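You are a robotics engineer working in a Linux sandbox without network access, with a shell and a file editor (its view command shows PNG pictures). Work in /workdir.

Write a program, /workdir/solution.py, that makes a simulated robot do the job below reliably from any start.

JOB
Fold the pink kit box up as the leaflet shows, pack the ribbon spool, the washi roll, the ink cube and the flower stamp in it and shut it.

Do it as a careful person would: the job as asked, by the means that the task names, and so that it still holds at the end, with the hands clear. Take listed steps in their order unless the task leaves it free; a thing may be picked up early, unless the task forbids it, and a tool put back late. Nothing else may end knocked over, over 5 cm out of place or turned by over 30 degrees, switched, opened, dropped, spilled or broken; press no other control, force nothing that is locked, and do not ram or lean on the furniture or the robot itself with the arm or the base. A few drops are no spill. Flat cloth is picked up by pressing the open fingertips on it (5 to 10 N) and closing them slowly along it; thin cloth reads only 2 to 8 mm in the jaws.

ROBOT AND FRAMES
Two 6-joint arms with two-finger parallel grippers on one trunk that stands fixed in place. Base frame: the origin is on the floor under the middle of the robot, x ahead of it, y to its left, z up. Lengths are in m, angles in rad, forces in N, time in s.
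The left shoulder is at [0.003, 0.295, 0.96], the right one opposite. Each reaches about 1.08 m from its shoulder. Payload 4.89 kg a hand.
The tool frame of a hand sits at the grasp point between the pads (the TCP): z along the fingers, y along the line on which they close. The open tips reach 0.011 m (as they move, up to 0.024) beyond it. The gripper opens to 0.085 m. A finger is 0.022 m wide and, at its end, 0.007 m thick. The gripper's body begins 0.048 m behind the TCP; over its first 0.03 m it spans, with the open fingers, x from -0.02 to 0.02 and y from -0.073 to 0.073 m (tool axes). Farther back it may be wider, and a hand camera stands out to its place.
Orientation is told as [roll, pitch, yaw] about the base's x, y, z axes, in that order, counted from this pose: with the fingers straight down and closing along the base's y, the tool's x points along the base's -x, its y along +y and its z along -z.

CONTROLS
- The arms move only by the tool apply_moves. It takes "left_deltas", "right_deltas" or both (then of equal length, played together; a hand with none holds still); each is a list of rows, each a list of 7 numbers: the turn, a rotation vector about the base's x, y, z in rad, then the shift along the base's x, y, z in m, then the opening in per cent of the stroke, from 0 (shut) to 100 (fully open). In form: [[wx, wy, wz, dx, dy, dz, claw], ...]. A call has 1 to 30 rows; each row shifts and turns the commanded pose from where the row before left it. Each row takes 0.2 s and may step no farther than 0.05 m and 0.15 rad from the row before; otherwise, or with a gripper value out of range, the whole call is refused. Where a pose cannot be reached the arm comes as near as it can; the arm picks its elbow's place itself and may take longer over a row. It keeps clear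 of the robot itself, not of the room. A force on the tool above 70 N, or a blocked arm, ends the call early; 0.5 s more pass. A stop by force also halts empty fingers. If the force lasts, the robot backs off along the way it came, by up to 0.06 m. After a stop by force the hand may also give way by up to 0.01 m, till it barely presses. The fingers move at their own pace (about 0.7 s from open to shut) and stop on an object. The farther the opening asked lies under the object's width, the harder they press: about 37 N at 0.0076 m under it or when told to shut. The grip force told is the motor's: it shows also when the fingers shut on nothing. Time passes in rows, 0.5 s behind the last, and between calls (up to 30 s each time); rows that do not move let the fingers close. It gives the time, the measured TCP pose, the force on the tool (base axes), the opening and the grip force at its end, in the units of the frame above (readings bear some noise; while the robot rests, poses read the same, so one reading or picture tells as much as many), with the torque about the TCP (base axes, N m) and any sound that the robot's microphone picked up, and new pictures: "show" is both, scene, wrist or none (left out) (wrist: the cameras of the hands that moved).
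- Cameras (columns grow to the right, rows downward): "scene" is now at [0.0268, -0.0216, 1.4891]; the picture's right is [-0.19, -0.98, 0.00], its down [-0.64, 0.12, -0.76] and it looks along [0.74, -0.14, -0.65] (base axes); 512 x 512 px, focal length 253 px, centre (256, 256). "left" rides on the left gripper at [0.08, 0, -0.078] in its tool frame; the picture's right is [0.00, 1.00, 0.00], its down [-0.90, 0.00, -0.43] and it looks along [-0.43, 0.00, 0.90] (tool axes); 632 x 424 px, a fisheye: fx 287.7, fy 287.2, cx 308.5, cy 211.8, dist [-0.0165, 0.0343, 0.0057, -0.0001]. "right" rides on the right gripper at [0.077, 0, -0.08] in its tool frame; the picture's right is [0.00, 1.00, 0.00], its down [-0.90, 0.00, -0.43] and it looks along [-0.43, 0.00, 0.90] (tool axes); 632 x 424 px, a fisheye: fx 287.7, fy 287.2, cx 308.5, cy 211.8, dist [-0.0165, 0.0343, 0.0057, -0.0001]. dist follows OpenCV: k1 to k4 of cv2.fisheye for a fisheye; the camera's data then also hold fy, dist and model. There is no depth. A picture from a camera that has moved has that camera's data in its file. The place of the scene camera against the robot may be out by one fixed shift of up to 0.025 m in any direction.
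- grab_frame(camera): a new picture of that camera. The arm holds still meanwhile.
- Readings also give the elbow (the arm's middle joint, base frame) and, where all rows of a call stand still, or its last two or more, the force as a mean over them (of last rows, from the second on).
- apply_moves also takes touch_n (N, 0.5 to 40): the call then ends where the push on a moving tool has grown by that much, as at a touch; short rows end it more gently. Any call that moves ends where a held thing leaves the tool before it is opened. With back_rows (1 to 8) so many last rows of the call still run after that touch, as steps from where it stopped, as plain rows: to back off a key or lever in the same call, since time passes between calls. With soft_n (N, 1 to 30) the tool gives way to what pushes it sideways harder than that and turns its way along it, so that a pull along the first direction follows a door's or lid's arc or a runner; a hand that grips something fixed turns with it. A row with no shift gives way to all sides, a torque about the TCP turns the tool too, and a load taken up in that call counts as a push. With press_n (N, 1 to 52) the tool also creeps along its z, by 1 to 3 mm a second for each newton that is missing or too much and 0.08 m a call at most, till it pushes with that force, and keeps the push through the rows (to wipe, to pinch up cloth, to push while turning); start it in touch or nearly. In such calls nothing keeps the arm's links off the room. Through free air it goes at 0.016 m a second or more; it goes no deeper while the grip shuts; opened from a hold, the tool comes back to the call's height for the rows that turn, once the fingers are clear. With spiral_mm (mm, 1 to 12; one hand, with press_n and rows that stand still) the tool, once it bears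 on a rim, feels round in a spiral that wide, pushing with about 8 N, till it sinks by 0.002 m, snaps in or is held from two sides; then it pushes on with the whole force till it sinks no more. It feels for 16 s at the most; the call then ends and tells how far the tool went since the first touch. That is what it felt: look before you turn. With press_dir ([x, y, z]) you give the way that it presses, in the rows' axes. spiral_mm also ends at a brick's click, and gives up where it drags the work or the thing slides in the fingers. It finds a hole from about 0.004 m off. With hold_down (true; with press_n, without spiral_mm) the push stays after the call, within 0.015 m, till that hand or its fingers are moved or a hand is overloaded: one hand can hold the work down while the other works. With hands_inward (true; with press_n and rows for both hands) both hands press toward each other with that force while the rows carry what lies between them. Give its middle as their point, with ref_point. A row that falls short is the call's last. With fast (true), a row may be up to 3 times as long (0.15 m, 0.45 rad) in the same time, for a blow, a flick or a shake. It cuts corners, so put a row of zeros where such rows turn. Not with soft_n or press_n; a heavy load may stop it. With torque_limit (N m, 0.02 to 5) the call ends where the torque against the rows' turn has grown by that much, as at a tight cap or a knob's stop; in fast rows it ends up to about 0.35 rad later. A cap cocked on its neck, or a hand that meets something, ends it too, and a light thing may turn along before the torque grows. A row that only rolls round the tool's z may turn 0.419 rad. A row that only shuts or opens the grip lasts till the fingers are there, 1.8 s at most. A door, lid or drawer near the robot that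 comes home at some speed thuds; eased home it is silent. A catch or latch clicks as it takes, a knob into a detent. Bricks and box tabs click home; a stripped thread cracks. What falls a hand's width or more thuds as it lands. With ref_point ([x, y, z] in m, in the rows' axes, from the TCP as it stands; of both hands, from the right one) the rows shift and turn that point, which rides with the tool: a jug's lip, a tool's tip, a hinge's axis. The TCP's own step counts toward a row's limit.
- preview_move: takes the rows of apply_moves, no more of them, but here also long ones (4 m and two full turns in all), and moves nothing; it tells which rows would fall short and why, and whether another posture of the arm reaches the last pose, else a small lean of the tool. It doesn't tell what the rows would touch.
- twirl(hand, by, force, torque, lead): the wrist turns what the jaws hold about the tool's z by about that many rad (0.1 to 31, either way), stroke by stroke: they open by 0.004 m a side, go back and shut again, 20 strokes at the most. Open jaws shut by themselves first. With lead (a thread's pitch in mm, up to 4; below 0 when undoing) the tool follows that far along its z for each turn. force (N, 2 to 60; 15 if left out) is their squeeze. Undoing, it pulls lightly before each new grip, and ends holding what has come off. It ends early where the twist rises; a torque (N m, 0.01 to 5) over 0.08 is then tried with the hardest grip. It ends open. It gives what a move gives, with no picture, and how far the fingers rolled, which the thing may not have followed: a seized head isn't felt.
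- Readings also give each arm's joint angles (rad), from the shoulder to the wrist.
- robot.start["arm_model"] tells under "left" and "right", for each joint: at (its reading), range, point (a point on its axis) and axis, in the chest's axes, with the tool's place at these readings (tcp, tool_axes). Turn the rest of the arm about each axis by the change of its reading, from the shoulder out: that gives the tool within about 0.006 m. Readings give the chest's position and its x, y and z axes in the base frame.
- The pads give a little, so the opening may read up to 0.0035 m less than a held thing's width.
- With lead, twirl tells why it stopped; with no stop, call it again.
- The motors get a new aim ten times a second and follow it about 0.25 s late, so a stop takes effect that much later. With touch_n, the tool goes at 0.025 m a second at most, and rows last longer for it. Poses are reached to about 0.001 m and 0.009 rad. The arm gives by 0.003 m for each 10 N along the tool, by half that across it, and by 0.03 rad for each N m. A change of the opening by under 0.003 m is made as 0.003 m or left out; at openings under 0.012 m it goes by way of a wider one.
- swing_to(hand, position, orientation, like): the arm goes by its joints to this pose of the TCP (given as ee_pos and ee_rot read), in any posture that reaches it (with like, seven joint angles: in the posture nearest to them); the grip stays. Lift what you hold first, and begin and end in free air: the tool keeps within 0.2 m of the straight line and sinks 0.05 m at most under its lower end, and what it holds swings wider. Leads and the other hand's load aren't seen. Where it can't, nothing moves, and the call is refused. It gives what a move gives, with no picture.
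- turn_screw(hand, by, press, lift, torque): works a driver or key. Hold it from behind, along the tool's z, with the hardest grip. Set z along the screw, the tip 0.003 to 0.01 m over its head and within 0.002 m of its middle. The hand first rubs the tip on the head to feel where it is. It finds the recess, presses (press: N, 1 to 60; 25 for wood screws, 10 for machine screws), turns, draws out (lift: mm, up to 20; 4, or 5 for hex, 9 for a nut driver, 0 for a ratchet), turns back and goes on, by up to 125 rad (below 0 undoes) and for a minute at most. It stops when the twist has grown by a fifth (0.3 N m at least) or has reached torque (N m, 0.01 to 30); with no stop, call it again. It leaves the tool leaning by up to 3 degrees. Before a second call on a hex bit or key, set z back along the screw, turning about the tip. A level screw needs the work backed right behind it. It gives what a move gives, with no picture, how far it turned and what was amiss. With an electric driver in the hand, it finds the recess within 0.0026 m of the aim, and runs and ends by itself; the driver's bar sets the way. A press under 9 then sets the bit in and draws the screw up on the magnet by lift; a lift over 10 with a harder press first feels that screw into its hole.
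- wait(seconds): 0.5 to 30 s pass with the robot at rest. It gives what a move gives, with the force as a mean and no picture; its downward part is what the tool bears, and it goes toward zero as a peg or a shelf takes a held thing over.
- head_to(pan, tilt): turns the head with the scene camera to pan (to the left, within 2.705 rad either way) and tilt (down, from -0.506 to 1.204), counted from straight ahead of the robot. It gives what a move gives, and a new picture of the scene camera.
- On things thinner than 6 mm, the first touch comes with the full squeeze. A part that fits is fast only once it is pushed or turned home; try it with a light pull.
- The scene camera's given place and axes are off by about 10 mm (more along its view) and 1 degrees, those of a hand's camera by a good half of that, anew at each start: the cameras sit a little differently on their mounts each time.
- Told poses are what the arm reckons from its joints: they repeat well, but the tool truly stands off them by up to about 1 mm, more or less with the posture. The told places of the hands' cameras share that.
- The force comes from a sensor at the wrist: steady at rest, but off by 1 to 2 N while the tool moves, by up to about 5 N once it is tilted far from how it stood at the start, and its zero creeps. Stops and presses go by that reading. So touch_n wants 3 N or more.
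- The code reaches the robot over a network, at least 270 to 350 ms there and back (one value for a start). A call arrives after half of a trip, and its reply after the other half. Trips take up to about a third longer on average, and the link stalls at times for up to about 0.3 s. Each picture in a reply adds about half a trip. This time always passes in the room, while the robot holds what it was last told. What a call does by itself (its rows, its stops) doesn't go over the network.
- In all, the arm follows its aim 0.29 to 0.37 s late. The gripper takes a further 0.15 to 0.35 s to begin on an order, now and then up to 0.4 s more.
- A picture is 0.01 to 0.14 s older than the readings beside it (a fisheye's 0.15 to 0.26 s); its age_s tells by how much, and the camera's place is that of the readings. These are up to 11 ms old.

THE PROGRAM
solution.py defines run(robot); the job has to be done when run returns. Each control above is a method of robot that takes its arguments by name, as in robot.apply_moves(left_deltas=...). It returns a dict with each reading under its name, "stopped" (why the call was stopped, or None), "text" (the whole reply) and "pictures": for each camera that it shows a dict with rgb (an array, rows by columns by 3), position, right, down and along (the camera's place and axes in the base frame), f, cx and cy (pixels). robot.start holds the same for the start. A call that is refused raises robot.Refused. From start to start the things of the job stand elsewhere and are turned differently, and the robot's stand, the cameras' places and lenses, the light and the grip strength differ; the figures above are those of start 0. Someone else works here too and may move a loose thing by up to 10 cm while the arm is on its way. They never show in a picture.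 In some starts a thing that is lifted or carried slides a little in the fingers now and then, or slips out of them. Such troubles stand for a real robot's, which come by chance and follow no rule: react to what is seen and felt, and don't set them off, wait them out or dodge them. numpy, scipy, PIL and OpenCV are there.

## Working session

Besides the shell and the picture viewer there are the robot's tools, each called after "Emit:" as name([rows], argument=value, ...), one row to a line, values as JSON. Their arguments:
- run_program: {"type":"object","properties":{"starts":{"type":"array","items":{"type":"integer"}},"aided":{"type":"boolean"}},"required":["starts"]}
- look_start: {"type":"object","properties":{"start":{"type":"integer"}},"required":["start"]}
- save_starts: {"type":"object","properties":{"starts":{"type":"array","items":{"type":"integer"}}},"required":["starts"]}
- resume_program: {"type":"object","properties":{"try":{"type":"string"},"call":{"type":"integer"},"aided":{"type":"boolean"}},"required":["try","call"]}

Start 0 reads:
time: 0.0
left_ee_pos: [0.5588, 0.044, 1.079]
left_ee_rot: [0.0, 0.0, 0.0]
left_wrist_force: [0.0, 0.0, 0.0]
left_torque: [0.0, 0.0, 0.0]
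left_gripper_width: 0.0851
left_finger_force: 0.0
left_joint angles: [0.429, 0.288, 0.0, 1.401, 1.689, 1.571, 0.429]
left_elbow: [0.1669, 0.363, 1.367]
right_ee_pos: [0.4896, -0.4022, 0.9849]
right_ee_rot: [0.005, 0.0, -0.003]
right_wrist_force: [0.0, 0.0, 0.0]
right_torque: [0.0, 0.0, 0.0]
right_gripper_width: 0.0851
right_finger_force: 0.2
right_joint angles: [-0.279, -0.122, 0.0, 2.1, 1.976, 1.566, -0.276]
right_elbow: [0.0119, -0.399, 1.3819]
chest position: [0.0002, 0.0001, 0.96]
chest axes: [[1.0, 0.0, 0.0], [0.0, 1.0, 0.0], [0.0, 0.0, 1.0]]
head pan, tilt: [-0.188, 0.71]
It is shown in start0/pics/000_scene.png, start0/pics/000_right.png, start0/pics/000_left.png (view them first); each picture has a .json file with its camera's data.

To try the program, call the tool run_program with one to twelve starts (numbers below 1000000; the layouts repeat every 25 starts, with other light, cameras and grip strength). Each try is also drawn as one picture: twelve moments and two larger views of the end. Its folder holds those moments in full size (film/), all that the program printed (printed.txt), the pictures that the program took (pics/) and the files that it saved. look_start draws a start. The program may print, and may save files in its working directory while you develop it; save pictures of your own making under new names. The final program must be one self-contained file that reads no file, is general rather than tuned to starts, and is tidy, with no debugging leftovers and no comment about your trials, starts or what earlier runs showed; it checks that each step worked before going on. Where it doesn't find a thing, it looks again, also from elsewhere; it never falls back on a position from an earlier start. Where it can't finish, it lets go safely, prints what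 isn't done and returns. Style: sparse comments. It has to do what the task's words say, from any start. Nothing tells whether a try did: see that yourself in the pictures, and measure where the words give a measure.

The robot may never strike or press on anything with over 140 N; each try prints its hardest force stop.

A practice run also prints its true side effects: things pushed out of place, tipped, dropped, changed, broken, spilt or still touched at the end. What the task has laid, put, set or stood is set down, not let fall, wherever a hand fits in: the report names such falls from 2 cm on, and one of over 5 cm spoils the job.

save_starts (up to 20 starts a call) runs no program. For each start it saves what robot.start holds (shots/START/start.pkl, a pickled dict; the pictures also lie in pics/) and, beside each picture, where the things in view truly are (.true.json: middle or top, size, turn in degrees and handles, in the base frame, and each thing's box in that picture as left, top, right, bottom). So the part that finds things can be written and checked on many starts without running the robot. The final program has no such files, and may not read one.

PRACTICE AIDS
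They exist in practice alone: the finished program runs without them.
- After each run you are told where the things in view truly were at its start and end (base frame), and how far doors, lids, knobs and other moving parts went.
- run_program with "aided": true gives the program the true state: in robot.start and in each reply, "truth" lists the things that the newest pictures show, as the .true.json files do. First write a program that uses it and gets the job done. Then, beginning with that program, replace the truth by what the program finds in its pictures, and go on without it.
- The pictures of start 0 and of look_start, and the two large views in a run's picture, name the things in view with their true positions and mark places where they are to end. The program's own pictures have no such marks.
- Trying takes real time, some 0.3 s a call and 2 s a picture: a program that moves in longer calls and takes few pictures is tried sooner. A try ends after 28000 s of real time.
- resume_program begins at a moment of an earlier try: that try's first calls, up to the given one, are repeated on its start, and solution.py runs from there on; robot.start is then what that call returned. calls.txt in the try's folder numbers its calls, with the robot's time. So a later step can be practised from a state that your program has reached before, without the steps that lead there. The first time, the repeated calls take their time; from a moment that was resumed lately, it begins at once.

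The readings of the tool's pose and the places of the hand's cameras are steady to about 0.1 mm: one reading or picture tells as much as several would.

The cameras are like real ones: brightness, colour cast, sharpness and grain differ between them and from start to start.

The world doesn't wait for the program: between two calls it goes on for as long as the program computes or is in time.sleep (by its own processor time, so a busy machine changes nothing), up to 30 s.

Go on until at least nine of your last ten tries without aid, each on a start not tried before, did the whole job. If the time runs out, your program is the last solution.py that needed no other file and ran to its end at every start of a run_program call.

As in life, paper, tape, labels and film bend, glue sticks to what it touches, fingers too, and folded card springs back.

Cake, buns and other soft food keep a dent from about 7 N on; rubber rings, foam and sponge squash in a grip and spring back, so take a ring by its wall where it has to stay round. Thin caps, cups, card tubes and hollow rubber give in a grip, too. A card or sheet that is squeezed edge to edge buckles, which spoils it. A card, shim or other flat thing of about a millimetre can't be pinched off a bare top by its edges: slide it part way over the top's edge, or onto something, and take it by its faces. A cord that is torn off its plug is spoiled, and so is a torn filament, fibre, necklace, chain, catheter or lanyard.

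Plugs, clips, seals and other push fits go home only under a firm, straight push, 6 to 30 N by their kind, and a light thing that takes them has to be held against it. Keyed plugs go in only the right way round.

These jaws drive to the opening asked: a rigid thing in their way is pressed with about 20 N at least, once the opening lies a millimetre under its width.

```bash
cd /workdir; ls -laR . | head -50; cat start0/pics/*.json; nproc; free -g; python3 -c "import sys,cv2,scipy,numpy;print(sys.version,cv2.__version__,scipy.__version__,numpy.__version__)"; pip list 2>/dev/null
```

```text
.:
total 16
drwxr-xr-x  4 agent agent 4096 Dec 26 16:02 .
drwxr-xr-x 22 root  root  4096 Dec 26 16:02 ..
drwxr-xr-x  2 agent agent 4096 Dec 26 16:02 pics
drwxr-xr-x  3 agent agent 4096 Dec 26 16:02 start0

./pics:
total 8
drwxr-xr-x 2 agent agent 4096 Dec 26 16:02 .
drwxr-xr-x 4 agent agent 4096 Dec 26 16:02 ..

./start0:
total 12
drwxr-xr-x 3 agent agent 4096 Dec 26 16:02 .
drwxr-xr-x 4 agent agent 4096 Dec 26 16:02 ..
drwxr-xr-x 2 agent agent 4096 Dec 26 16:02 pics

./start0/pics:
total 1156
drwxr-xr-x 2 agent agent   4096 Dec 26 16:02 .
drwxr-xr-x 3 agent agent   4096 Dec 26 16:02 ..
-rw-r--r-- 1 agent agent    269 Jan  1  1970 000_left.json
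-rw-r--r-- 1 agent agent 423193 Jan  1  1970 000_left.png
-rw-r--r-- 1 agent agent    272 Jan  1  1970 000_right.json
-rw-r--r-- 1 agent agent 354112 Jan  1  1970 000_right.png
-rw-r--r-- 1 agent agent    199 Jan  1  1970 000_scene.json
-rw-r--r-- 1 agent agent 378007 Jan  1  1970 000_scene.png
{"position": [0.4786, 0.0436, 1.1578], "right": [0.0001, 1.0, -0.0009], "down": [0.9029, 0.0002, 0.43], "along": [0.43, -0.0008, -0.9029], "f": 287.7, "cx": 308.5, "cy": 211.8, "fy": 287.2, "dist": [-0.0165, 0.0343, 0.0057, -0.0001], "model": "fisheye", "age_s": 0.191}{"position": [0.4122, -0.4017, 1.0651], "right": [0.0027, 1.0, 0.0039], "down": [0.9024, -0.004, 0.4307], "along": [0.4307, 0.0023, -0.9024], "f": 287.7, "cx": 308.5, "cy": 211.8, "fy": 287.2, "dist": [-0.0165, 0.0343, 0.0057, -0.0001], "model": "fisheye", "age_s": 0.188}{"position": [0.0268, -0.0216, 1.4891], "right": [-0.1875, -0.9823, 0.0], "down": [-0.641, 0.1224, -0.7577], "along": [0.7443, -0.1421, -0.6526], "f": 252.6, "cx": 256.0, "cy": 256.0, "age_s": 0.091}2
               total        used        free      shared  buff/cache   available
Mem:               3           0           3           0           0           3
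Swap:              0           0           0
3.13.15 (main, Aug  5 2026, 12:25:43) [GCC 15.3.0] 4.12.0 1.16.1 2.3.5
```

View /workdir/start0/pics/000_scene.png

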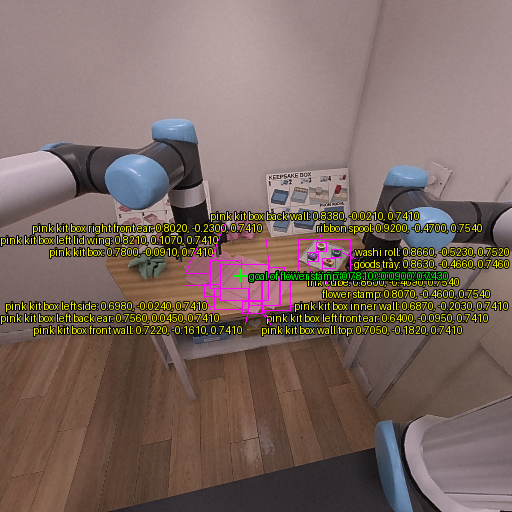

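View /workdir/start0/pics/000_left.png

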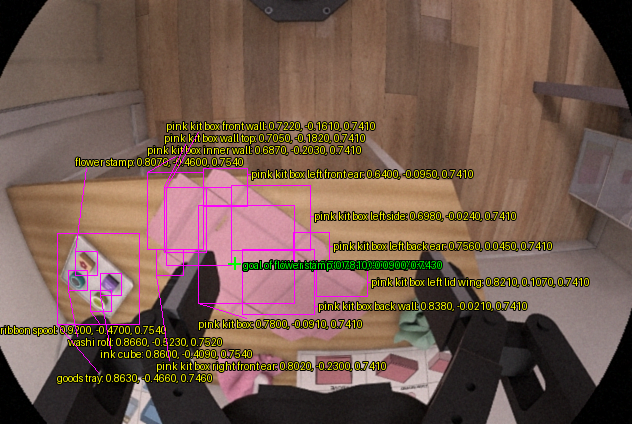

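View /workdir/start0/pics/000_right.png

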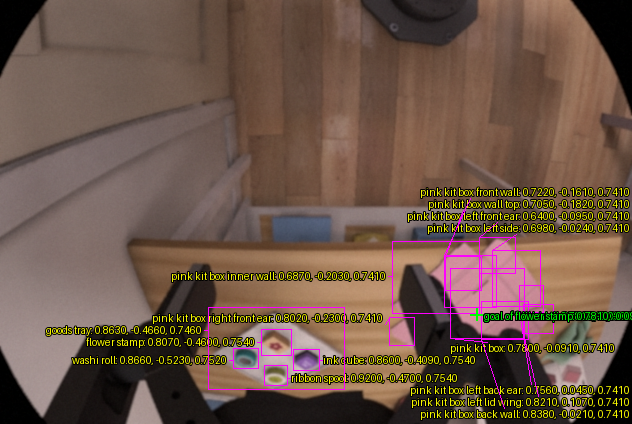

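Emit:
save_starts(starts=[0,1,2,3,4,5,6,7,8,9,10,11,12,13,14,15,16,17,18,19])

```text
shots/0: start.pkl, pics/000_scene.true.json, pics/000_right.true.json, pics/000_left.true.json
shots/1: start.pkl, pics/000_scene.true.json, pics/000_right.true.json, pics/000_left.true.json
shots/2: start.pkl, pics/000_scene.true.json, pics/000_right.true.json, pics/000_left.true.json
shots/3: start.pkl, pics/000_scene.true.json, pics/000_right.true.json, pics/000_left.true.json
shots/4: start.pkl, pics/000_scene.true.json, pics/000_right.true.json, pics/000_left.true.json
shots/5: start.pkl, pics/000_scene.true.json, pics/000_right.true.json, pics/000_left.true.json
shots/6: start.pkl, pics/000_scene.true.json, pics/000_right.true.json, pics/000_left.true.json
shots/7: start.pkl, pics/000_scene.true.json, pics/000_right.true.json, pics/000_left.true.json
shots/8: start.pkl, pics/000_scene.true.json, pics/000_right.true.json, pics/000_left.true.json
shots/9: start.pkl, pics/000_scene.true.json, pics/000_right.true.json, pics/000_left.true.json
shots/10: start.pkl, pics/000_scene.true.json, pics/000_right.true.json, pics/000_left.true.json
shots/11: start.pkl, pics/000_scene.true.json, pics/000_right.true.json, pics/000_left.true.json
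shots/12: start.pkl, pics/000_scene.true.json, pics/000_right.true.json, pics/000_left.true.json
shots/13: start.pkl, pics/000_scene.true.json, pics/000_right.true.json, pics/000_left.true.json
shots/14: start.pkl, pics/000_scene.true.json, pics/000_right.true.json, pics/000_left.true.json
shots/15: start.pkl, pics/000_scene.true.json, pics/000_right.true.json, pics/000_left.true.json
shots/16: start.pkl, pics/000_scene.true.json, pics/000_right.true.json, pics/000_left.true.json
shots/17: start.pkl, pics/000_scene.true.json, pics/000_right.true.json, pics/000_left.true.json
shots/18: start.pkl, pics/000_scene.true.json, pics/000_right.true.json, pics/000_left.true.json
shots/19: start.pkl, pics/000_scene.true.json, pics/000_right.true.json, pics/000_left.true.json
```

Emit:
save_starts(starts=[20,21,22,23,24])

```text
shots/20: start.pkl, pics/000_scene.true.json, pics/000_right.true.json, pics/000_left.true.json
shots/21: start.pkl, pics/000_scene.true.json, pics/000_right.true.json, pics/000_left.true.json
shots/22: start.pkl, pics/000_scene.true.json, pics/000_right.true.json, pics/000_left.true.json
shots/23: start.pkl, pics/000_scene.true.json, pics/000_right.true.json, pics/000_left.true.json
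shots/24: start.pkl, pics/000_scene.true.json, pics/000_right.true.json, pics/000_left.true.json
```

```bash
cd /workdir; ls shots/0 shots/0/pics; cat shots/0/pics/000_scene.true.json; echo; python3 -c "
import pickle
d=pickle.load(open('shots/0/start.pkl','rb'))
for k,v in d.items():
    if k!='pictures': print(k,':',v)
print({k:{a:(b if a!='rgb' else b.shape) for a,b in v.items()} for k,v in d['pictures'].items()})
"
```

```text
shots/0:
pics
start.pkl

shots/0/pics:
000_left.json
000_left.png
000_left.true.json
000_right.json
000_right.png
000_right.true.json
000_scene.json
000_scene.png
000_scene.true.json
{"time_s": 0.0, "things": [{"name": "pink kit box", "centre": [0.78, -0.091, 0.741], "size": [0.163, 0.133, 0.003], "yaw": -40.0, "tilt": 0, "foot_top_z": [0.74, 0.743], "box": [220, 264, 268, 300]}, {"name": "ribbon spool", "centre": [0.92, -0.47, 0.754], "size": [0.042, 0.042, 0.02], "yaw": -133.0, "tilt": 0, "foot_top_z": [0.744, 0.764], "box": [316, 242, 326, 251]}, {"name": "pink kit box inside", "top": [0.781, -0.09, 0.743], "size": [0.136, 0.096], "yaw": -40.0}, {"name": "washi roll", "centre": [0.866, -0.523, 0.752], "size": [0.042, 0.042, 0.016], "yaw": -133.0, "tilt": 0, "foot_top_z": [0.744, 0.76], "box": [331, 249, 341, 257]}, {"name": "ink cube", "centre": [0.86, -0.409, 0.754], "size": [0.034, 0.034, 0.02], "yaw": -138.0, "tilt": 0, "foot_top_z": [0.744, 0.764], "box": [307, 252, 318, 261]}, {"name": "flower stamp", "centre": [0.807, -0.46, 0.754], "size": [0.042, 0.03, 0.02], "yaw": -138.0, "tilt": 0, "foot_top_z": [0.744, 0.764], "box": [322, 258, 335, 268]}, {"name": "pink kit box left side", "centre": [0.698, -0.024, 0.741], "moves": "turns", "axis": [0.64, 0.77, 0.0], "pivot": [0.717, -0.039, 0.741], "now": -0.0, "shut_open": [90.0, 0.0], "box":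 [214, 288, 248, 309]}, {"name": "pink kit box inner wall", "centre": [0.687, -0.203, 0.741], "handles": [[0.677, -0.215, 0.741]], "moves": "turns", "axis": [-0.77, 0.64, 0.0], "pivot": [0.702, -0.185, 0.741], "now": 0.0, "shut_open": [90.0, 0.0], "box": [262, 279, 290, 310]}, {"name": "pink kit box left front ear", "centre": [0.64, -0.095, 0.741], "handles": [[0.633, -0.119, 0.741]], "moves": "turns", "axis": [-0.77, 0.64, 0.0], "pivot": [0.658, -0.072, 0.741], "now": -0.0, "shut_open": [90.0, 0.0], "box": [242, 301, 262, 313]}, {"name": "pink kit box left back ear", "centre": [0.756, 0.045, 0.741], "handles": [[0.777, 0.055, 0.741]], "moves": "turns", "axis": [0.77, -0.64, 0.0], "pivot": [0.738, 0.025, 0.741], "now": 0.0, "shut_open": [90.0, 0.0], "box": [204, 284, 220, 296]}, {"name": "pink kit box wall top", "centre": [0.705, -0.182, 0.741], "moves": "turns", "axis": [-0.77, 0.64, 0.0], "pivot": [0.707, -0.18, 0.741], "now": -0.0, "shut_open": [90.0, 0.0], "box": [261, 278, 280, 305]}, {"name": "pink kit box front wall", "centre": [0.722, -0.161, 0.741], "moves": "turns", "axis": [-0.77, 0.64, 0.0], "pivot": [0.737, -0.143, 0.741], "now": -0.0, "shut_open": [90.0, 0.0], "box": [249, 274, 279, 305]}, {"name": "pink kit box left lid wing", "centre": [0.821, 0.107, 0.741], "handles": [[0.817, 0.125, 0.741]], "moves": "turns", "axis": [0.64, 0.77, 0.0], "pivot": [0.833, 0.094, 0.741], "now": 0.0, "shut_open": [90.0, 0.0], "box": [185, 273, 210, 285]}, {"name": "pink kit box right front ear", "centre": [0.802, -0.23, 0.741], "handles": [[0.784, -0.245, 0.741]], "moves": "turns", "axis": [-0.77, 0.64, 0.0], "pivot": [0.821, -0.208, 0.741], "now": -0.0, "shut_open": [90.0, 0.0], "box": [269, 267, 284, 278]}, {"name": "pink kit box back wall", "centre": [0.838, -0.021, 0.741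], "moves": "turns", "axis": [0.77, -0.64, 0.0], "pivot": [0.822, -0.04, 0.741], "now": -0.0, "shut_open": [90.0, 0.0], "box": [210, 260, 241, 288]}, {"name": "goods tray", "centre": [0.863, -0.466, 0.746], "size": [0.17, 0.19, 0.012], "yaw": -136.0, "tilt": 0, "foot_top_z": [0.74, 0.752], "box": [298, 239, 350, 275]}]}
stopped : None
text : time: 0.0
left_ee_pos: [0.5588, 0.044, 1.079]
left_ee_rot: [0.0, 0.0, 0.0]
left_wrist_force: [0.0, 0.0, 0.0]
left_torque: [0.0, 0.0, 0.0]
left_gripper_width: 0.0851
left_finger_force: 0.0
left_joint angles: [0.429, 0.288, 0.0, 1.401, 1.689, 1.571, 0.429]
left_elbow: [0.1669, 0.363, 1.367]
right_ee_pos: [0.4896, -0.4022, 0.9849]
right_ee_rot: [0.005, 0.0, -0.003]
right_wrist_force: [0.0, 0.0, 0.0]
right_torque: [0.0, 0.0, 0.0]
right_gripper_width: 0.0851
right_finger_force: 0.2
right_joint angles: [-0.279, -0.122, 0.0, 2.1, 1.976, 1.566, -0.276]
right_elbow: [0.0119, -0.399, 1.3819]
chest position: [0.0002, 0.0001, 0.96]
chest axes: [[1.0, 0.0, 0.0], [0.0, 1.0, 0.0], [0.0, 0.0, 1.0]]
head pan, tilt: [-0.188, 0.71]
time : 0.0
left_ee_pos : [0.5588, 0.044, 1.079]
left_ee_rot : [0.0, 0.0, 0.0]
left_wrist_force : [0.0, 0.0, 0.0]
left_torque : [0.0, 0.0, 0.0]
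left_gripper_width : 0.0851
left_finger_force : 0.0
left_joint angles : [0.429, 0.288, 0.0, 1.401, 1.689, 1.571, 0.429]
left_elbow : [0.1669, 0.363, 1.367]
right_ee_pos : [0.4896, -0.4022, 0.9849]
right_ee_rot : [0.005, 0.0, -0.003]
right_wrist_force : [0.0, 0.0, 0.0]
right_torque : [0.0, 0.0, 0.0]
right_gripper_width : 0.0851
right_finger_force : 0.2
right_joint angles : [-0.279, -0.122, 0.0, 2.1, 1.976, 1.566, -0.276]
right_elbow : [0.0119, -0.399, 1.3819]
chest position : [0.0002, 0.0001, 0.96]
chest axes : [[1.0, 0.0, 0.0], [0.0, 1.0, 0.0], [0.0, 0.0, 1.0]]
head pan, tilt : [-0.188, 0.71]
arm_model : {'left': {'at': [0.42953, 0.28815, 0.0, 1.40167, 1.69, 1.57027, 0.42918], 'range': [[-2.96706, 2.96706], [-1.65806, 1.95477], [0.0, 0.0], [0.03491, 2.86234], [-1.15192, 4.76475], [-2.96706, 2.96706], [-3.05433, 3.05433]], 'point': [[0.06, 0.42, 0.0], [0.0025, 0.2945, 0.0], [0.0025, 0.2945, 0.0], [0.1669, 0.3633, 0.4075], [0.5207, 0.2012, 0.361], [0.4678, 0.0858, 0.361], [0.5588, 0.0441, 0.261]], 'axis': [[0.0, 0.0, -1.0], [0.4165, 0.9091, 0.0], [0.0, 0.0, 0.0], [0.4165, 0.9091, 0.0], [-0.4165, -0.9091, 0.0], [0.9091, -0.4165, 0.0002], [0.0, 0.0005, 1.0]], 'slides': [False, False, False, False, False, False, False], 'tcp': [0.5588, 0.044, 0.1189], 'tool_axes': [[-1.0, 0.0004, 0.0], [0.0004, 1.0, -0.0005], [0.0, -0.0005, -1.0]]}, 'right': {'at': [-0.27855, -0.12252, 0.0, 2.09946, 1.97641, 1.56643, -0.27524], 'range': [[-2.96706, 2.96706], [-1.65806, 1.95477], [0.0, 0.0], [0.03491, 2.86234], [-1.15192, 4.76475], [-2.96706, 2.96706], [-3.05433, 3.05433]], 'point': [[0.06, -0.42, 0.0], [0.098, -0.2873, 0.0], [0.098, -0.2873, 0.0], [0.012, -0.399, 0.4218], [0.3582, -0.498, 0.2669], [0.3932, -0.3759, 0.2669], [0.4894, -0.403, 0.1669]], 'axis': [[0.0, 0.0, 1.0], [0.275, 0.9615,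 0.0], [0.0, 0.0, 0.0], [0.275, 0.9615, 0.0], [-0.275, -0.9615, 0.0], [-0.9615, 0.275, 0.0006], [0.0006, 0.0044, -1.0]], 'slides': [False, False, False, False, False, False, False], 'tcp': [0.4895, -0.4024, 0.0248], 'tool_axes': [[-1.0, 0.0033, -0.0006], [0.0033, 1.0, 0.0044], [0.0006, 0.0044, -1.0]]}}
{'scene': {'position': array([ 0.0268, -0.0216,  1.4891]), 'right': array([-0.1875, -0.9823,  0.    ]), 'down': array([-0.641 ,  0.1224, -0.7577]), 'along': array([ 0.7443, -0.1421, -0.6526]), 'f': 252.6, 'cx': 256.0, 'cy': 256.0, 'age_s': 0.091, 'rgb': (512, 512, 3)}, 'right': {'position': array([ 0.4122, -0.4017,  1.0651]), 'right': array([0.0027, 1.    , 0.0039]), 'down': array([ 0.9024, -0.004 ,  0.4307]), 'along': array([ 0.4307,  0.0023, -0.9024]), 'f': 287.7, 'cx': 308.5, 'cy': 211.8, 'fy': 287.2, 'dist': array([-0.0165,  0.0343,  0.0057, -0.0001]), 'model': 'fisheye', 'age_s': 0.188, 'rgb': (424, 632, 3)}, 'left': {'position': array([0.4786, 0.0436, 1.1578]), 'right': array([ 1.e-04,  1.e+00, -9.e-04]), 'down': array([9.029e-01, 2.000e-04, 4.300e-01]), 'along': array([ 4.300e-01, -8.000e-04, -9.029e-01]), 'f': 287.7, 'cx': 308.5, 'cy': 211.8, 'fy': 287.2, 'dist': array([-0.0165,  0.0343,  0.0057, -0.0001]), 'model': 'fisheye', 'age_s': 0.191, 'rgb': (424, 632, 3)}}
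```

```bash
cd /workdir; cat > sumstarts.py <<'E'
import json,pickle,glob
for s in range(25):
    T={}
    for c in ('scene','left','right'):
        for t in json.load(open(f'shots/{s}/pics/000_{c}.true.json'))['things']: T[t['name']]=t
    d=pickle.load(open(f'shots/{s}/start.pkl','rb'))
    b=T.get('pink kit box'); tr=T.get('goods tray')
    print(s,'box',b and (b['centre'],b['size'],b['yaw']),'tray',tr and (tr['centre'],tr['yaw']),'L',d['left_ee_pos'],'R',d['right_ee_pos'],d['head pan, tilt'], d['chest position'])
    for n in ('ribbon spool','washi roll','ink cube','flower stamp'):
        t=T.get(n); print('      ',n,t and (t['centre'],t['size'],t['yaw']))
    print('      ',[n for n in T if not n.startswith('pink kit') and n not in ('ribbon spool','washi roll','ink cube','flower stamp','goods tray')])
E
python3 sumstarts.py
python3 -c "
from PIL import Image
W=Image.new('RGB',(5*400,5*300))
for s in range(25):
    im=Image.open(f'shots/{s}/pics/000_scene.png').crop((56,100,456,400))
    W.paste(im,((s%5)*400,(s//5)*300))
W.save('all_scene.png')
"
```

```text
0 box ([0.78, -0.091, 0.741], [0.163, 0.133, 0.003], -40.0) tray ([0.863, -0.466, 0.746], -136.0) L [0.5588, 0.044, 1.079] R [0.4896, -0.4022, 0.9849] [-0.188, 0.71] [0.0002, 0.0001, 0.96]
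       ribbon spool ([0.92, -0.47, 0.754], [0.042, 0.042, 0.02], -133.0)
       washi roll ([0.866, -0.523, 0.752], [0.042, 0.042, 0.016], -133.0)
       ink cube ([0.86, -0.409, 0.754], [0.034, 0.034, 0.02], -138.0)
       flower stamp ([0.807, -0.46, 0.754], [0.042, 0.03, 0.02], -138.0)
       []
1 box ([0.742, -0.148, 0.742], [0.163, 0.133, 0.003], -82.0) tray ([0.752, -0.53, 0.746], -165.0) L [0.5606, -0.018, 1.0287] R [0.445, -0.5348, 1.0418] [-0.421, 0.773] [-0.0001, -0.0001, 0.9599]
       ribbon spool ([0.8, -0.561, 0.754], [0.042, 0.042, 0.02], -162.0)
       washi roll ([0.726, -0.581, 0.752], [0.042, 0.042, 0.016], -162.0)
       ink cube ([0.777, -0.478, 0.754], [0.034, 0.034, 0.02], -167.0)
       flower stamp ([0.706, -0.498, 0.754], [0.042, 0.03, 0.02], -167.0)
       []
2 box ([0.82, -0.044, 0.741], [0.163, 0.133, 0.003], 25.0) tray None L [0.5526, 0.0946, 1.0239] R [0.3967, -0.3958, 1.074] [-0.328, 0.775] [-0.0, 0.0, 0.96]
       ribbon spool ([0.836, -0.37, 0.754], [0.042, 0.042, 0.02], -23.0)
       washi roll ([0.905, -0.402, 0.752], [0.042, 0.042, 0.016], -23.0)
       ink cube ([0.799, -0.447, 0.754], [0.034, 0.034, 0.02], -28.0)
       flower stamp ([0.866, -0.479, 0.754], [0.042, 0.03, 0.02], -28.0)
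       ['door']
3 box ([0.798, -0.074, 0.741], [0.163, 0.133, 0.003], 26.0) tray None L [0.5604, -0.0046, 1.0552] R [0.5095, -0.4093, 1.0648] [-0.03, 0.642] [0.0, -0.0002, 0.9598]
       ribbon spool ([0.883, -0.41, 0.754], [0.042, 0.042, 0.02], -138.0)
       washi roll ([0.824, -0.458, 0.752], [0.042, 0.042, 0.016], -138.0)
       ink cube ([0.828, -0.343, 0.754], [0.034, 0.034, 0.02], -143.0)
       flower stamp ([0.771, -0.39, 0.754], [0.042, 0.03, 0.02], -143.0)
       []
4 box ([0.754, 0.279, 0.742], [0.163, 0.133, 0.003], -53.0) tray None L [0.6577, 0.3656, 1.0445] R [0.5892, -0.1303, 0.996] [0.29, 0.653] [0.0001, -0.0, 0.9598]
       ribbon spool ([0.984, 0.021, 0.754], [0.042, 0.042, 0.02], -150.0)
       washi roll ([0.916, -0.013, 0.752], [0.042, 0.042, 0.016], -150.0)
       ink cube ([0.945, 0.098, 0.754], [0.034, 0.034, 0.02], -156.0)
       flower stamp ([0.879, 0.064, 0.754], [0.042, 0.03, 0.02], -156.0)
       []
5 box ([0.772, -0.118, 0.741], [0.163, 0.133, 0.003], 23.0) tray None L [0.5589, 0.0415, 1.043] R [0.5282, -0.4848, 1.0197] [-0.047, 0.7] [0.0, 0.0, 0.9599]
       ribbon spool ([0.919, -0.426, 0.754], [0.042, 0.042, 0.02], -173.0)
       washi roll ([0.843, -0.433, 0.752], [0.042, 0.042, 0.016], -173.0)
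       ink cube ([0.911, -0.34, 0.754], [0.034, 0.034, 0.02], -178.0)
       flower stamp ([0.838, -0.347, 0.754], [0.042, 0.03, 0.02], -178.0)
       []
6 box ([0.765, -0.106, 0.741], [0.163, 0.133, 0.003], -47.0) tray ([0.708, -0.412, 0.746], -74.0) L [0.6027, 0.0312, 1.0151] R [0.5124, -0.4818, 1.06] [-0.145, 0.621] [0.0, 0.0, 0.9601]
       ribbon spool ([0.739, -0.364, 0.754], [0.042, 0.042, 0.02], -72.0)
       washi roll ([0.759, -0.437, 0.752], [0.042, 0.042, 0.016], -72.0)
       ink cube ([0.656, -0.387, 0.754], [0.034, 0.034, 0.02], -77.0)
       flower stamp ([0.676, -0.458, 0.754], [0.042, 0.03, 0.02], -77.0)
       []
7 box ([0.639, 0.4, 0.741], [0.163, 0.133, 0.003], 23.0) tray None L [0.5033, 0.5279, 0.974] R [0.5607, -0.0084, 1.0602] [0.412, 0.794] [0.0001, -0.0002, 0.96]
       ribbon spool ([0.925, 0.182, 0.754], [0.042, 0.042, 0.02], -136.0)
       washi roll ([0.868, 0.131, 0.752], [0.042, 0.042, 0.016], -136.0)
       ink cube ([0.867, 0.246, 0.754], [0.034, 0.034, 0.02], -141.0)
       flower stamp ([0.812, 0.197, 0.754], [0.042, 0.03, 0.02], -141.0)
       []
8 box ([0.832, -0.053, 0.741], [0.163, 0.133, 0.003], -168.0) tray None L [0.6423, 0.0789, 0.9806] R [0.5062, -0.4196, 0.9853] [-0.099, 0.6] [-0.0, 0.0, 0.9601]
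       ribbon spool ([0.89, -0.495, 0.754], [0.042, 0.042, 0.02], 177.0)
       washi roll ([0.814, -0.487, 0.752], [0.042, 0.042, 0.016], 177.0)
       ink cube ([0.899, -0.409, 0.754], [0.034, 0.034, 0.02], 171.0)
       flower stamp ([0.826, -0.402, 0.754], [0.042, 0.03, 0.02], 171.0)
       []
9 box ([0.721, -0.096, 0.741], [0.163, 0.133, 0.003], -16.0) tray None L [0.5586, 0.0424, 1.028] R [0.4471, -0.4034, 1.001] [-0.152, 0.878] [0.0002, -0.0001, 0.96]
       ribbon spool ([0.916, -0.493, 0.754], [0.042, 0.042, 0.02], 177.0)
       washi roll ([0.841, -0.486, 0.752], [0.042, 0.042, 0.016], 177.0)
       ink cube ([0.925, -0.407, 0.754], [0.034, 0.034, 0.02], 172.0)
       flower stamp ([0.851, -0.4, 0.754], [0.042, 0.03, 0.02], 172.0)
       []
10 box ([0.774, -0.039, 0.741], [0.163, 0.133, 0.003], 6.0) tray ([0.728, -0.355, 0.746], 118.0) L [0.5596, 0.0326, 1.0796] R [0.6139, -0.4608, 1.0115] [-0.045, 0.55] [0.0, -0.0, 0.9601]
       ribbon spool ([0.708, -0.409, 0.754], [0.042, 0.042, 0.02], 121.0)
       washi roll ([0.672, -0.342, 0.752], [0.042, 0.042, 0.016], 121.0)
       ink cube ([0.784, -0.368, 0.754], [0.034, 0.034, 0.02], 116.0)
       flower stamp ([0.749, -0.303, 0.754], [0.042, 0.03, 0.02], 116.0)
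       []
11 box ([0.816, -0.057, 0.741], [0.163, 0.133, 0.003], 9.0) tray None L [0.6645, 0.0161, 0.9942] R [0.5058, -0.4373, 1.0764] [-0.351, 0.73] [-0.0001, 0.0, 0.96]
       ribbon spool ([0.731, -0.533, 0.754], [0.042, 0.042, 0.02], 139.0)
       washi roll ([0.676, -0.481, 0.752], [0.042, 0.042, 0.016], 139.0)
       ink cube ([0.79, -0.471, 0.754], [0.034, 0.034, 0.02], 134.0)
       flower stamp ([0.737, -0.42, 0.754], [0.042, 0.03, 0.02], 134.0)
       []
12 box ([0.76, -0.028, 0.741], [0.163, 0.133, 0.003], -8.0) tray ([0.797, -0.312, 0.746], -174.0) L [0.5804, 0.1285, 1.0651] R [0.4594, -0.3222, 1.0033] [-0.169, 0.864] [-0.0001, 0.0001, 0.9599]
       ribbon spool ([0.84, -0.351, 0.754], [0.042, 0.042, 0.02], -171.0)
       washi roll ([0.764, -0.359, 0.752], [0.042, 0.042, 0.016], -171.0)
       ink cube ([0.83, -0.266, 0.754], [0.034, 0.034, 0.02], -176.0)
       flower stamp ([0.757, -0.274, 0.754], [0.042, 0.03, 0.02], -176.0)
       []
13 box ([0.778, -0.013, 0.741], [0.163, 0.133, 0.003], -136.0) tray None L [0.5548, 0.0788, 1.0808] R [0.4385, -0.3494, 1.0324] [-0.143, 0.768] [-0.0002, 0.0, 0.9601]
       ribbon spool ([0.881, -0.339, 0.754], [0.042, 0.042, 0.02], 15.0)
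       washi roll ([0.955, -0.323, 0.752], [0.042, 0.042, 0.016], 15.0)
       ink cube ([0.899, -0.423, 0.754], [0.034, 0.034, 0.02], 10.0)
       flower stamp ([0.972, -0.408, 0.754], [0.042, 0.03, 0.02], 10.0)
       []
14 box ([0.814, -0.035, 0.741], [0.163, 0.133, 0.003], 4.0) tray None L [0.5585, 0.0364, 1.0302] R [0.407, -0.3854, 0.9833] [-0.141, 0.85] [-0.0001, -0.0001, 0.96]
       ribbon spool ([0.747, -0.372, 0.754], [0.042, 0.042, 0.02], 115.0)
       washi roll ([0.718, -0.302, 0.752], [0.042, 0.042, 0.016], 115.0)
       ink cube ([0.826, -0.339, 0.754], [0.034, 0.034, 0.02], 110.0)
       flower stamp ([0.798, -0.27, 0.754], [0.042, 0.03, 0.02], 110.0)
       ['door']
15 box ([0.816, -0.147, 0.741], [0.163, 0.133, 0.003], 107.0) tray None L [0.5585, 0.0516, 1.0399] R [0.4045, -0.3882, 1.0212] [-0.3, 0.546] [-0.0002, 0.0, 0.9598]
       ribbon spool ([0.863, -0.494, 0.754], [0.042, 0.042, 0.02], -179.0)
       washi roll ([0.787, -0.491, 0.752], [0.042, 0.042, 0.016], -179.0)
       ink cube ([0.866, -0.408, 0.754], [0.034, 0.034, 0.02], 176.0)
       flower stamp ([0.792, -0.405, 0.754], [0.042, 0.03, 0.02], 176.0)
       []
16 box ([0.744, -0.14, 0.741], [0.163, 0.133, 0.003], -11.0) tray None L [0.6467, 0.0002, 0.9787] R [0.4535, -0.5564, 1.0621] [-0.328, 0.798] [0.0001, 0.0002, 0.9601]
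       ribbon spool ([0.822, -0.528, 0.754], [0.042, 0.042, 0.02], -139.0)
       washi roll ([0.763, -0.575, 0.752], [0.042, 0.042, 0.016], -139.0)
       ink cube ([0.769, -0.461, 0.754], [0.034, 0.034, 0.02], -144.0)
       flower stamp ([0.711, -0.507, 0.754], [0.042, 0.03, 0.02], -144.0)
       []
17 box ([0.838, -0.164, 0.741], [0.163, 0.133, 0.003], 17.0) tray ([0.771, -0.474, 0.746], 120.0) L [0.5603, 0.0077, 1.04] R [0.486, -0.5924, 1.0189] [-0.216, 0.813] [-0.0001, 0.0001, 0.9599]
       ribbon spool ([0.753, -0.528, 0.754], [0.042, 0.042, 0.02], 123.0)
       washi roll ([0.715, -0.463, 0.752], [0.042, 0.042, 0.016], 123.0)
       ink cube ([0.828, -0.485, 0.754], [0.034, 0.034, 0.02], 118.0)
       flower stamp ([0.79, -0.421, 0.754], [0.042, 0.03, 0.02], 118.0)
       []
18 box ([0.833, -0.022, 0.741], [0.163, 0.133, 0.003], 35.0) tray None L [0.6428, 0.1208, 1.0024] R [0.3995, -0.3929, 1.0621] [-0.094, 0.585] [-0.0, -0.0001, 0.96]
       ribbon spool ([0.873, -0.342, 0.754], [0.042, 0.042, 0.02], -129.0)
       washi roll ([0.823, -0.399, 0.752], [0.042, 0.042, 0.016], -129.0)
       ink cube ([0.809, -0.285, 0.754], [0.034, 0.034, 0.02], -134.0)
       flower stamp ([0.76, -0.34, 0.754], [0.042, 0.03, 0.02], -134.0)
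       []
19 box ([0.769, 0.025, 0.741], [0.163, 0.133, 0.003], -27.0) tray None L [0.5475, 0.1203, 1.0618] R [0.5504, -0.3998, 1.0664] [-0.161, 0.641] [0.0, 0.0002, 0.9601]
       ribbon spool ([0.847, -0.28, 0.754], [0.042, 0.042, 0.02], -20.0)
       washi roll ([0.917, -0.309, 0.752], [0.042, 0.042, 0.016], -20.0)
       ink cube ([0.814, -0.359, 0.754], [0.034, 0.034, 0.02], -25.0)
       flower stamp ([0.883, -0.388, 0.754], [0.042, 0.03, 0.02], -25.0)
       []
20 box ([0.817, -0.006, 0.741], [0.163, 0.133, 0.003], -15.0) tray None L [0.5548, 0.0782, 1.0339] R [0.441, -0.3456, 0.9828] [-0.131, 0.744] [0.0, 0.0, 0.96]
       ribbon spool ([0.902, -0.388, 0.754], [0.042, 0.042, 0.02], -133.0)
       washi roll ([0.847, -0.441, 0.752], [0.042, 0.042, 0.016], -133.0)
       ink cube ([0.842, -0.326, 0.754], [0.034, 0.034, 0.02], -139.0)
       flower stamp ([0.789, -0.377, 0.754], [0.042, 0.03, 0.02], -139.0)
       []
21 box ([0.757, -0.007, 0.741], [0.163, 0.133, 0.003], -60.0) tray ([0.752, -0.324, 0.746], -161.0) L [0.5567, 0.0656, 1.081] R [0.5246, -0.3691, 1.0637] [-0.117, 0.894] [0.0, -0.0, 0.96]
       ribbon spool ([0.802, -0.352, 0.754], [0.042, 0.042, 0.02], -159.0)
       washi roll ([0.73, -0.377, 0.752], [0.042, 0.042, 0.016], -159.0)
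       ink cube ([0.774, -0.271, 0.754], [0.034, 0.034, 0.02], -164.0)
       flower stamp ([0.704, -0.295, 0.754], [0.042, 0.03, 0.02], -164.0)
       []
22 box ([0.804, 0.008, 0.741], [0.163, 0.133, 0.003], 36.0) tray None L [0.6404, 0.0891, 0.981] R [0.4182, -0.3732, 1.0306] [-0.131, 0.834] [0.0002, -0.0001, 0.9602]
       ribbon spool ([0.868, -0.304, 0.754], [0.042, 0.042, 0.02], -51.0)
       washi roll ([0.913, -0.364, 0.752], [0.042, 0.042, 0.016], -51.0)
       ink cube ([0.799, -0.355, 0.754], [0.034, 0.034, 0.02], -56.0)
       flower stamp ([0.843, -0.415, 0.754], [0.042, 0.03, 0.02], -56.0)
       []
23 box ([0.84, -0.102, 0.741], [0.163, 0.133, 0.003], 31.0) tray ([0.732, -0.466, 0.746], -93.0) L [0.56, 0.0131, 1.0441] R [0.4935, -0.4168, 1.0275] [-0.178, 0.744] [0.0001, -0.0001, 0.96]
       ribbon spool ([0.777, -0.431, 0.754], [0.042, 0.042, 0.02], -91.0)
       washi roll ([0.772, -0.507, 0.752], [0.042, 0.042, 0.016], -91.0)
       ink cube ([0.691, -0.426, 0.754], [0.034, 0.034, 0.02], -96.0)
       flower stamp ([0.687, -0.5, 0.754], [0.042, 0.03, 0.02], -96.0)
       []
24 box ([0.831, -0.104, 0.741], [0.163, 0.133, 0.003], 7.0) tray ([0.726, -0.407, 0.746], -73.0) L [0.5563, 0.0652, 1.0283] R [0.4056, -0.4548, 0.9893] [-0.182, 0.693] [-0.0001, 0.0001, 0.9599]
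       ribbon spool ([0.756, -0.358, 0.754], [0.042, 0.042, 0.02], -70.0)
       washi roll ([0.778, -0.431, 0.752], [0.042, 0.042, 0.016], -70.0)
       ink cube ([0.674, -0.383, 0.754], [0.034, 0.034, 0.02], -76.0)
       flower stamp ([0.696, -0.454, 0.754], [0.042, 0.03, 0.02], -76.0)
       []
```

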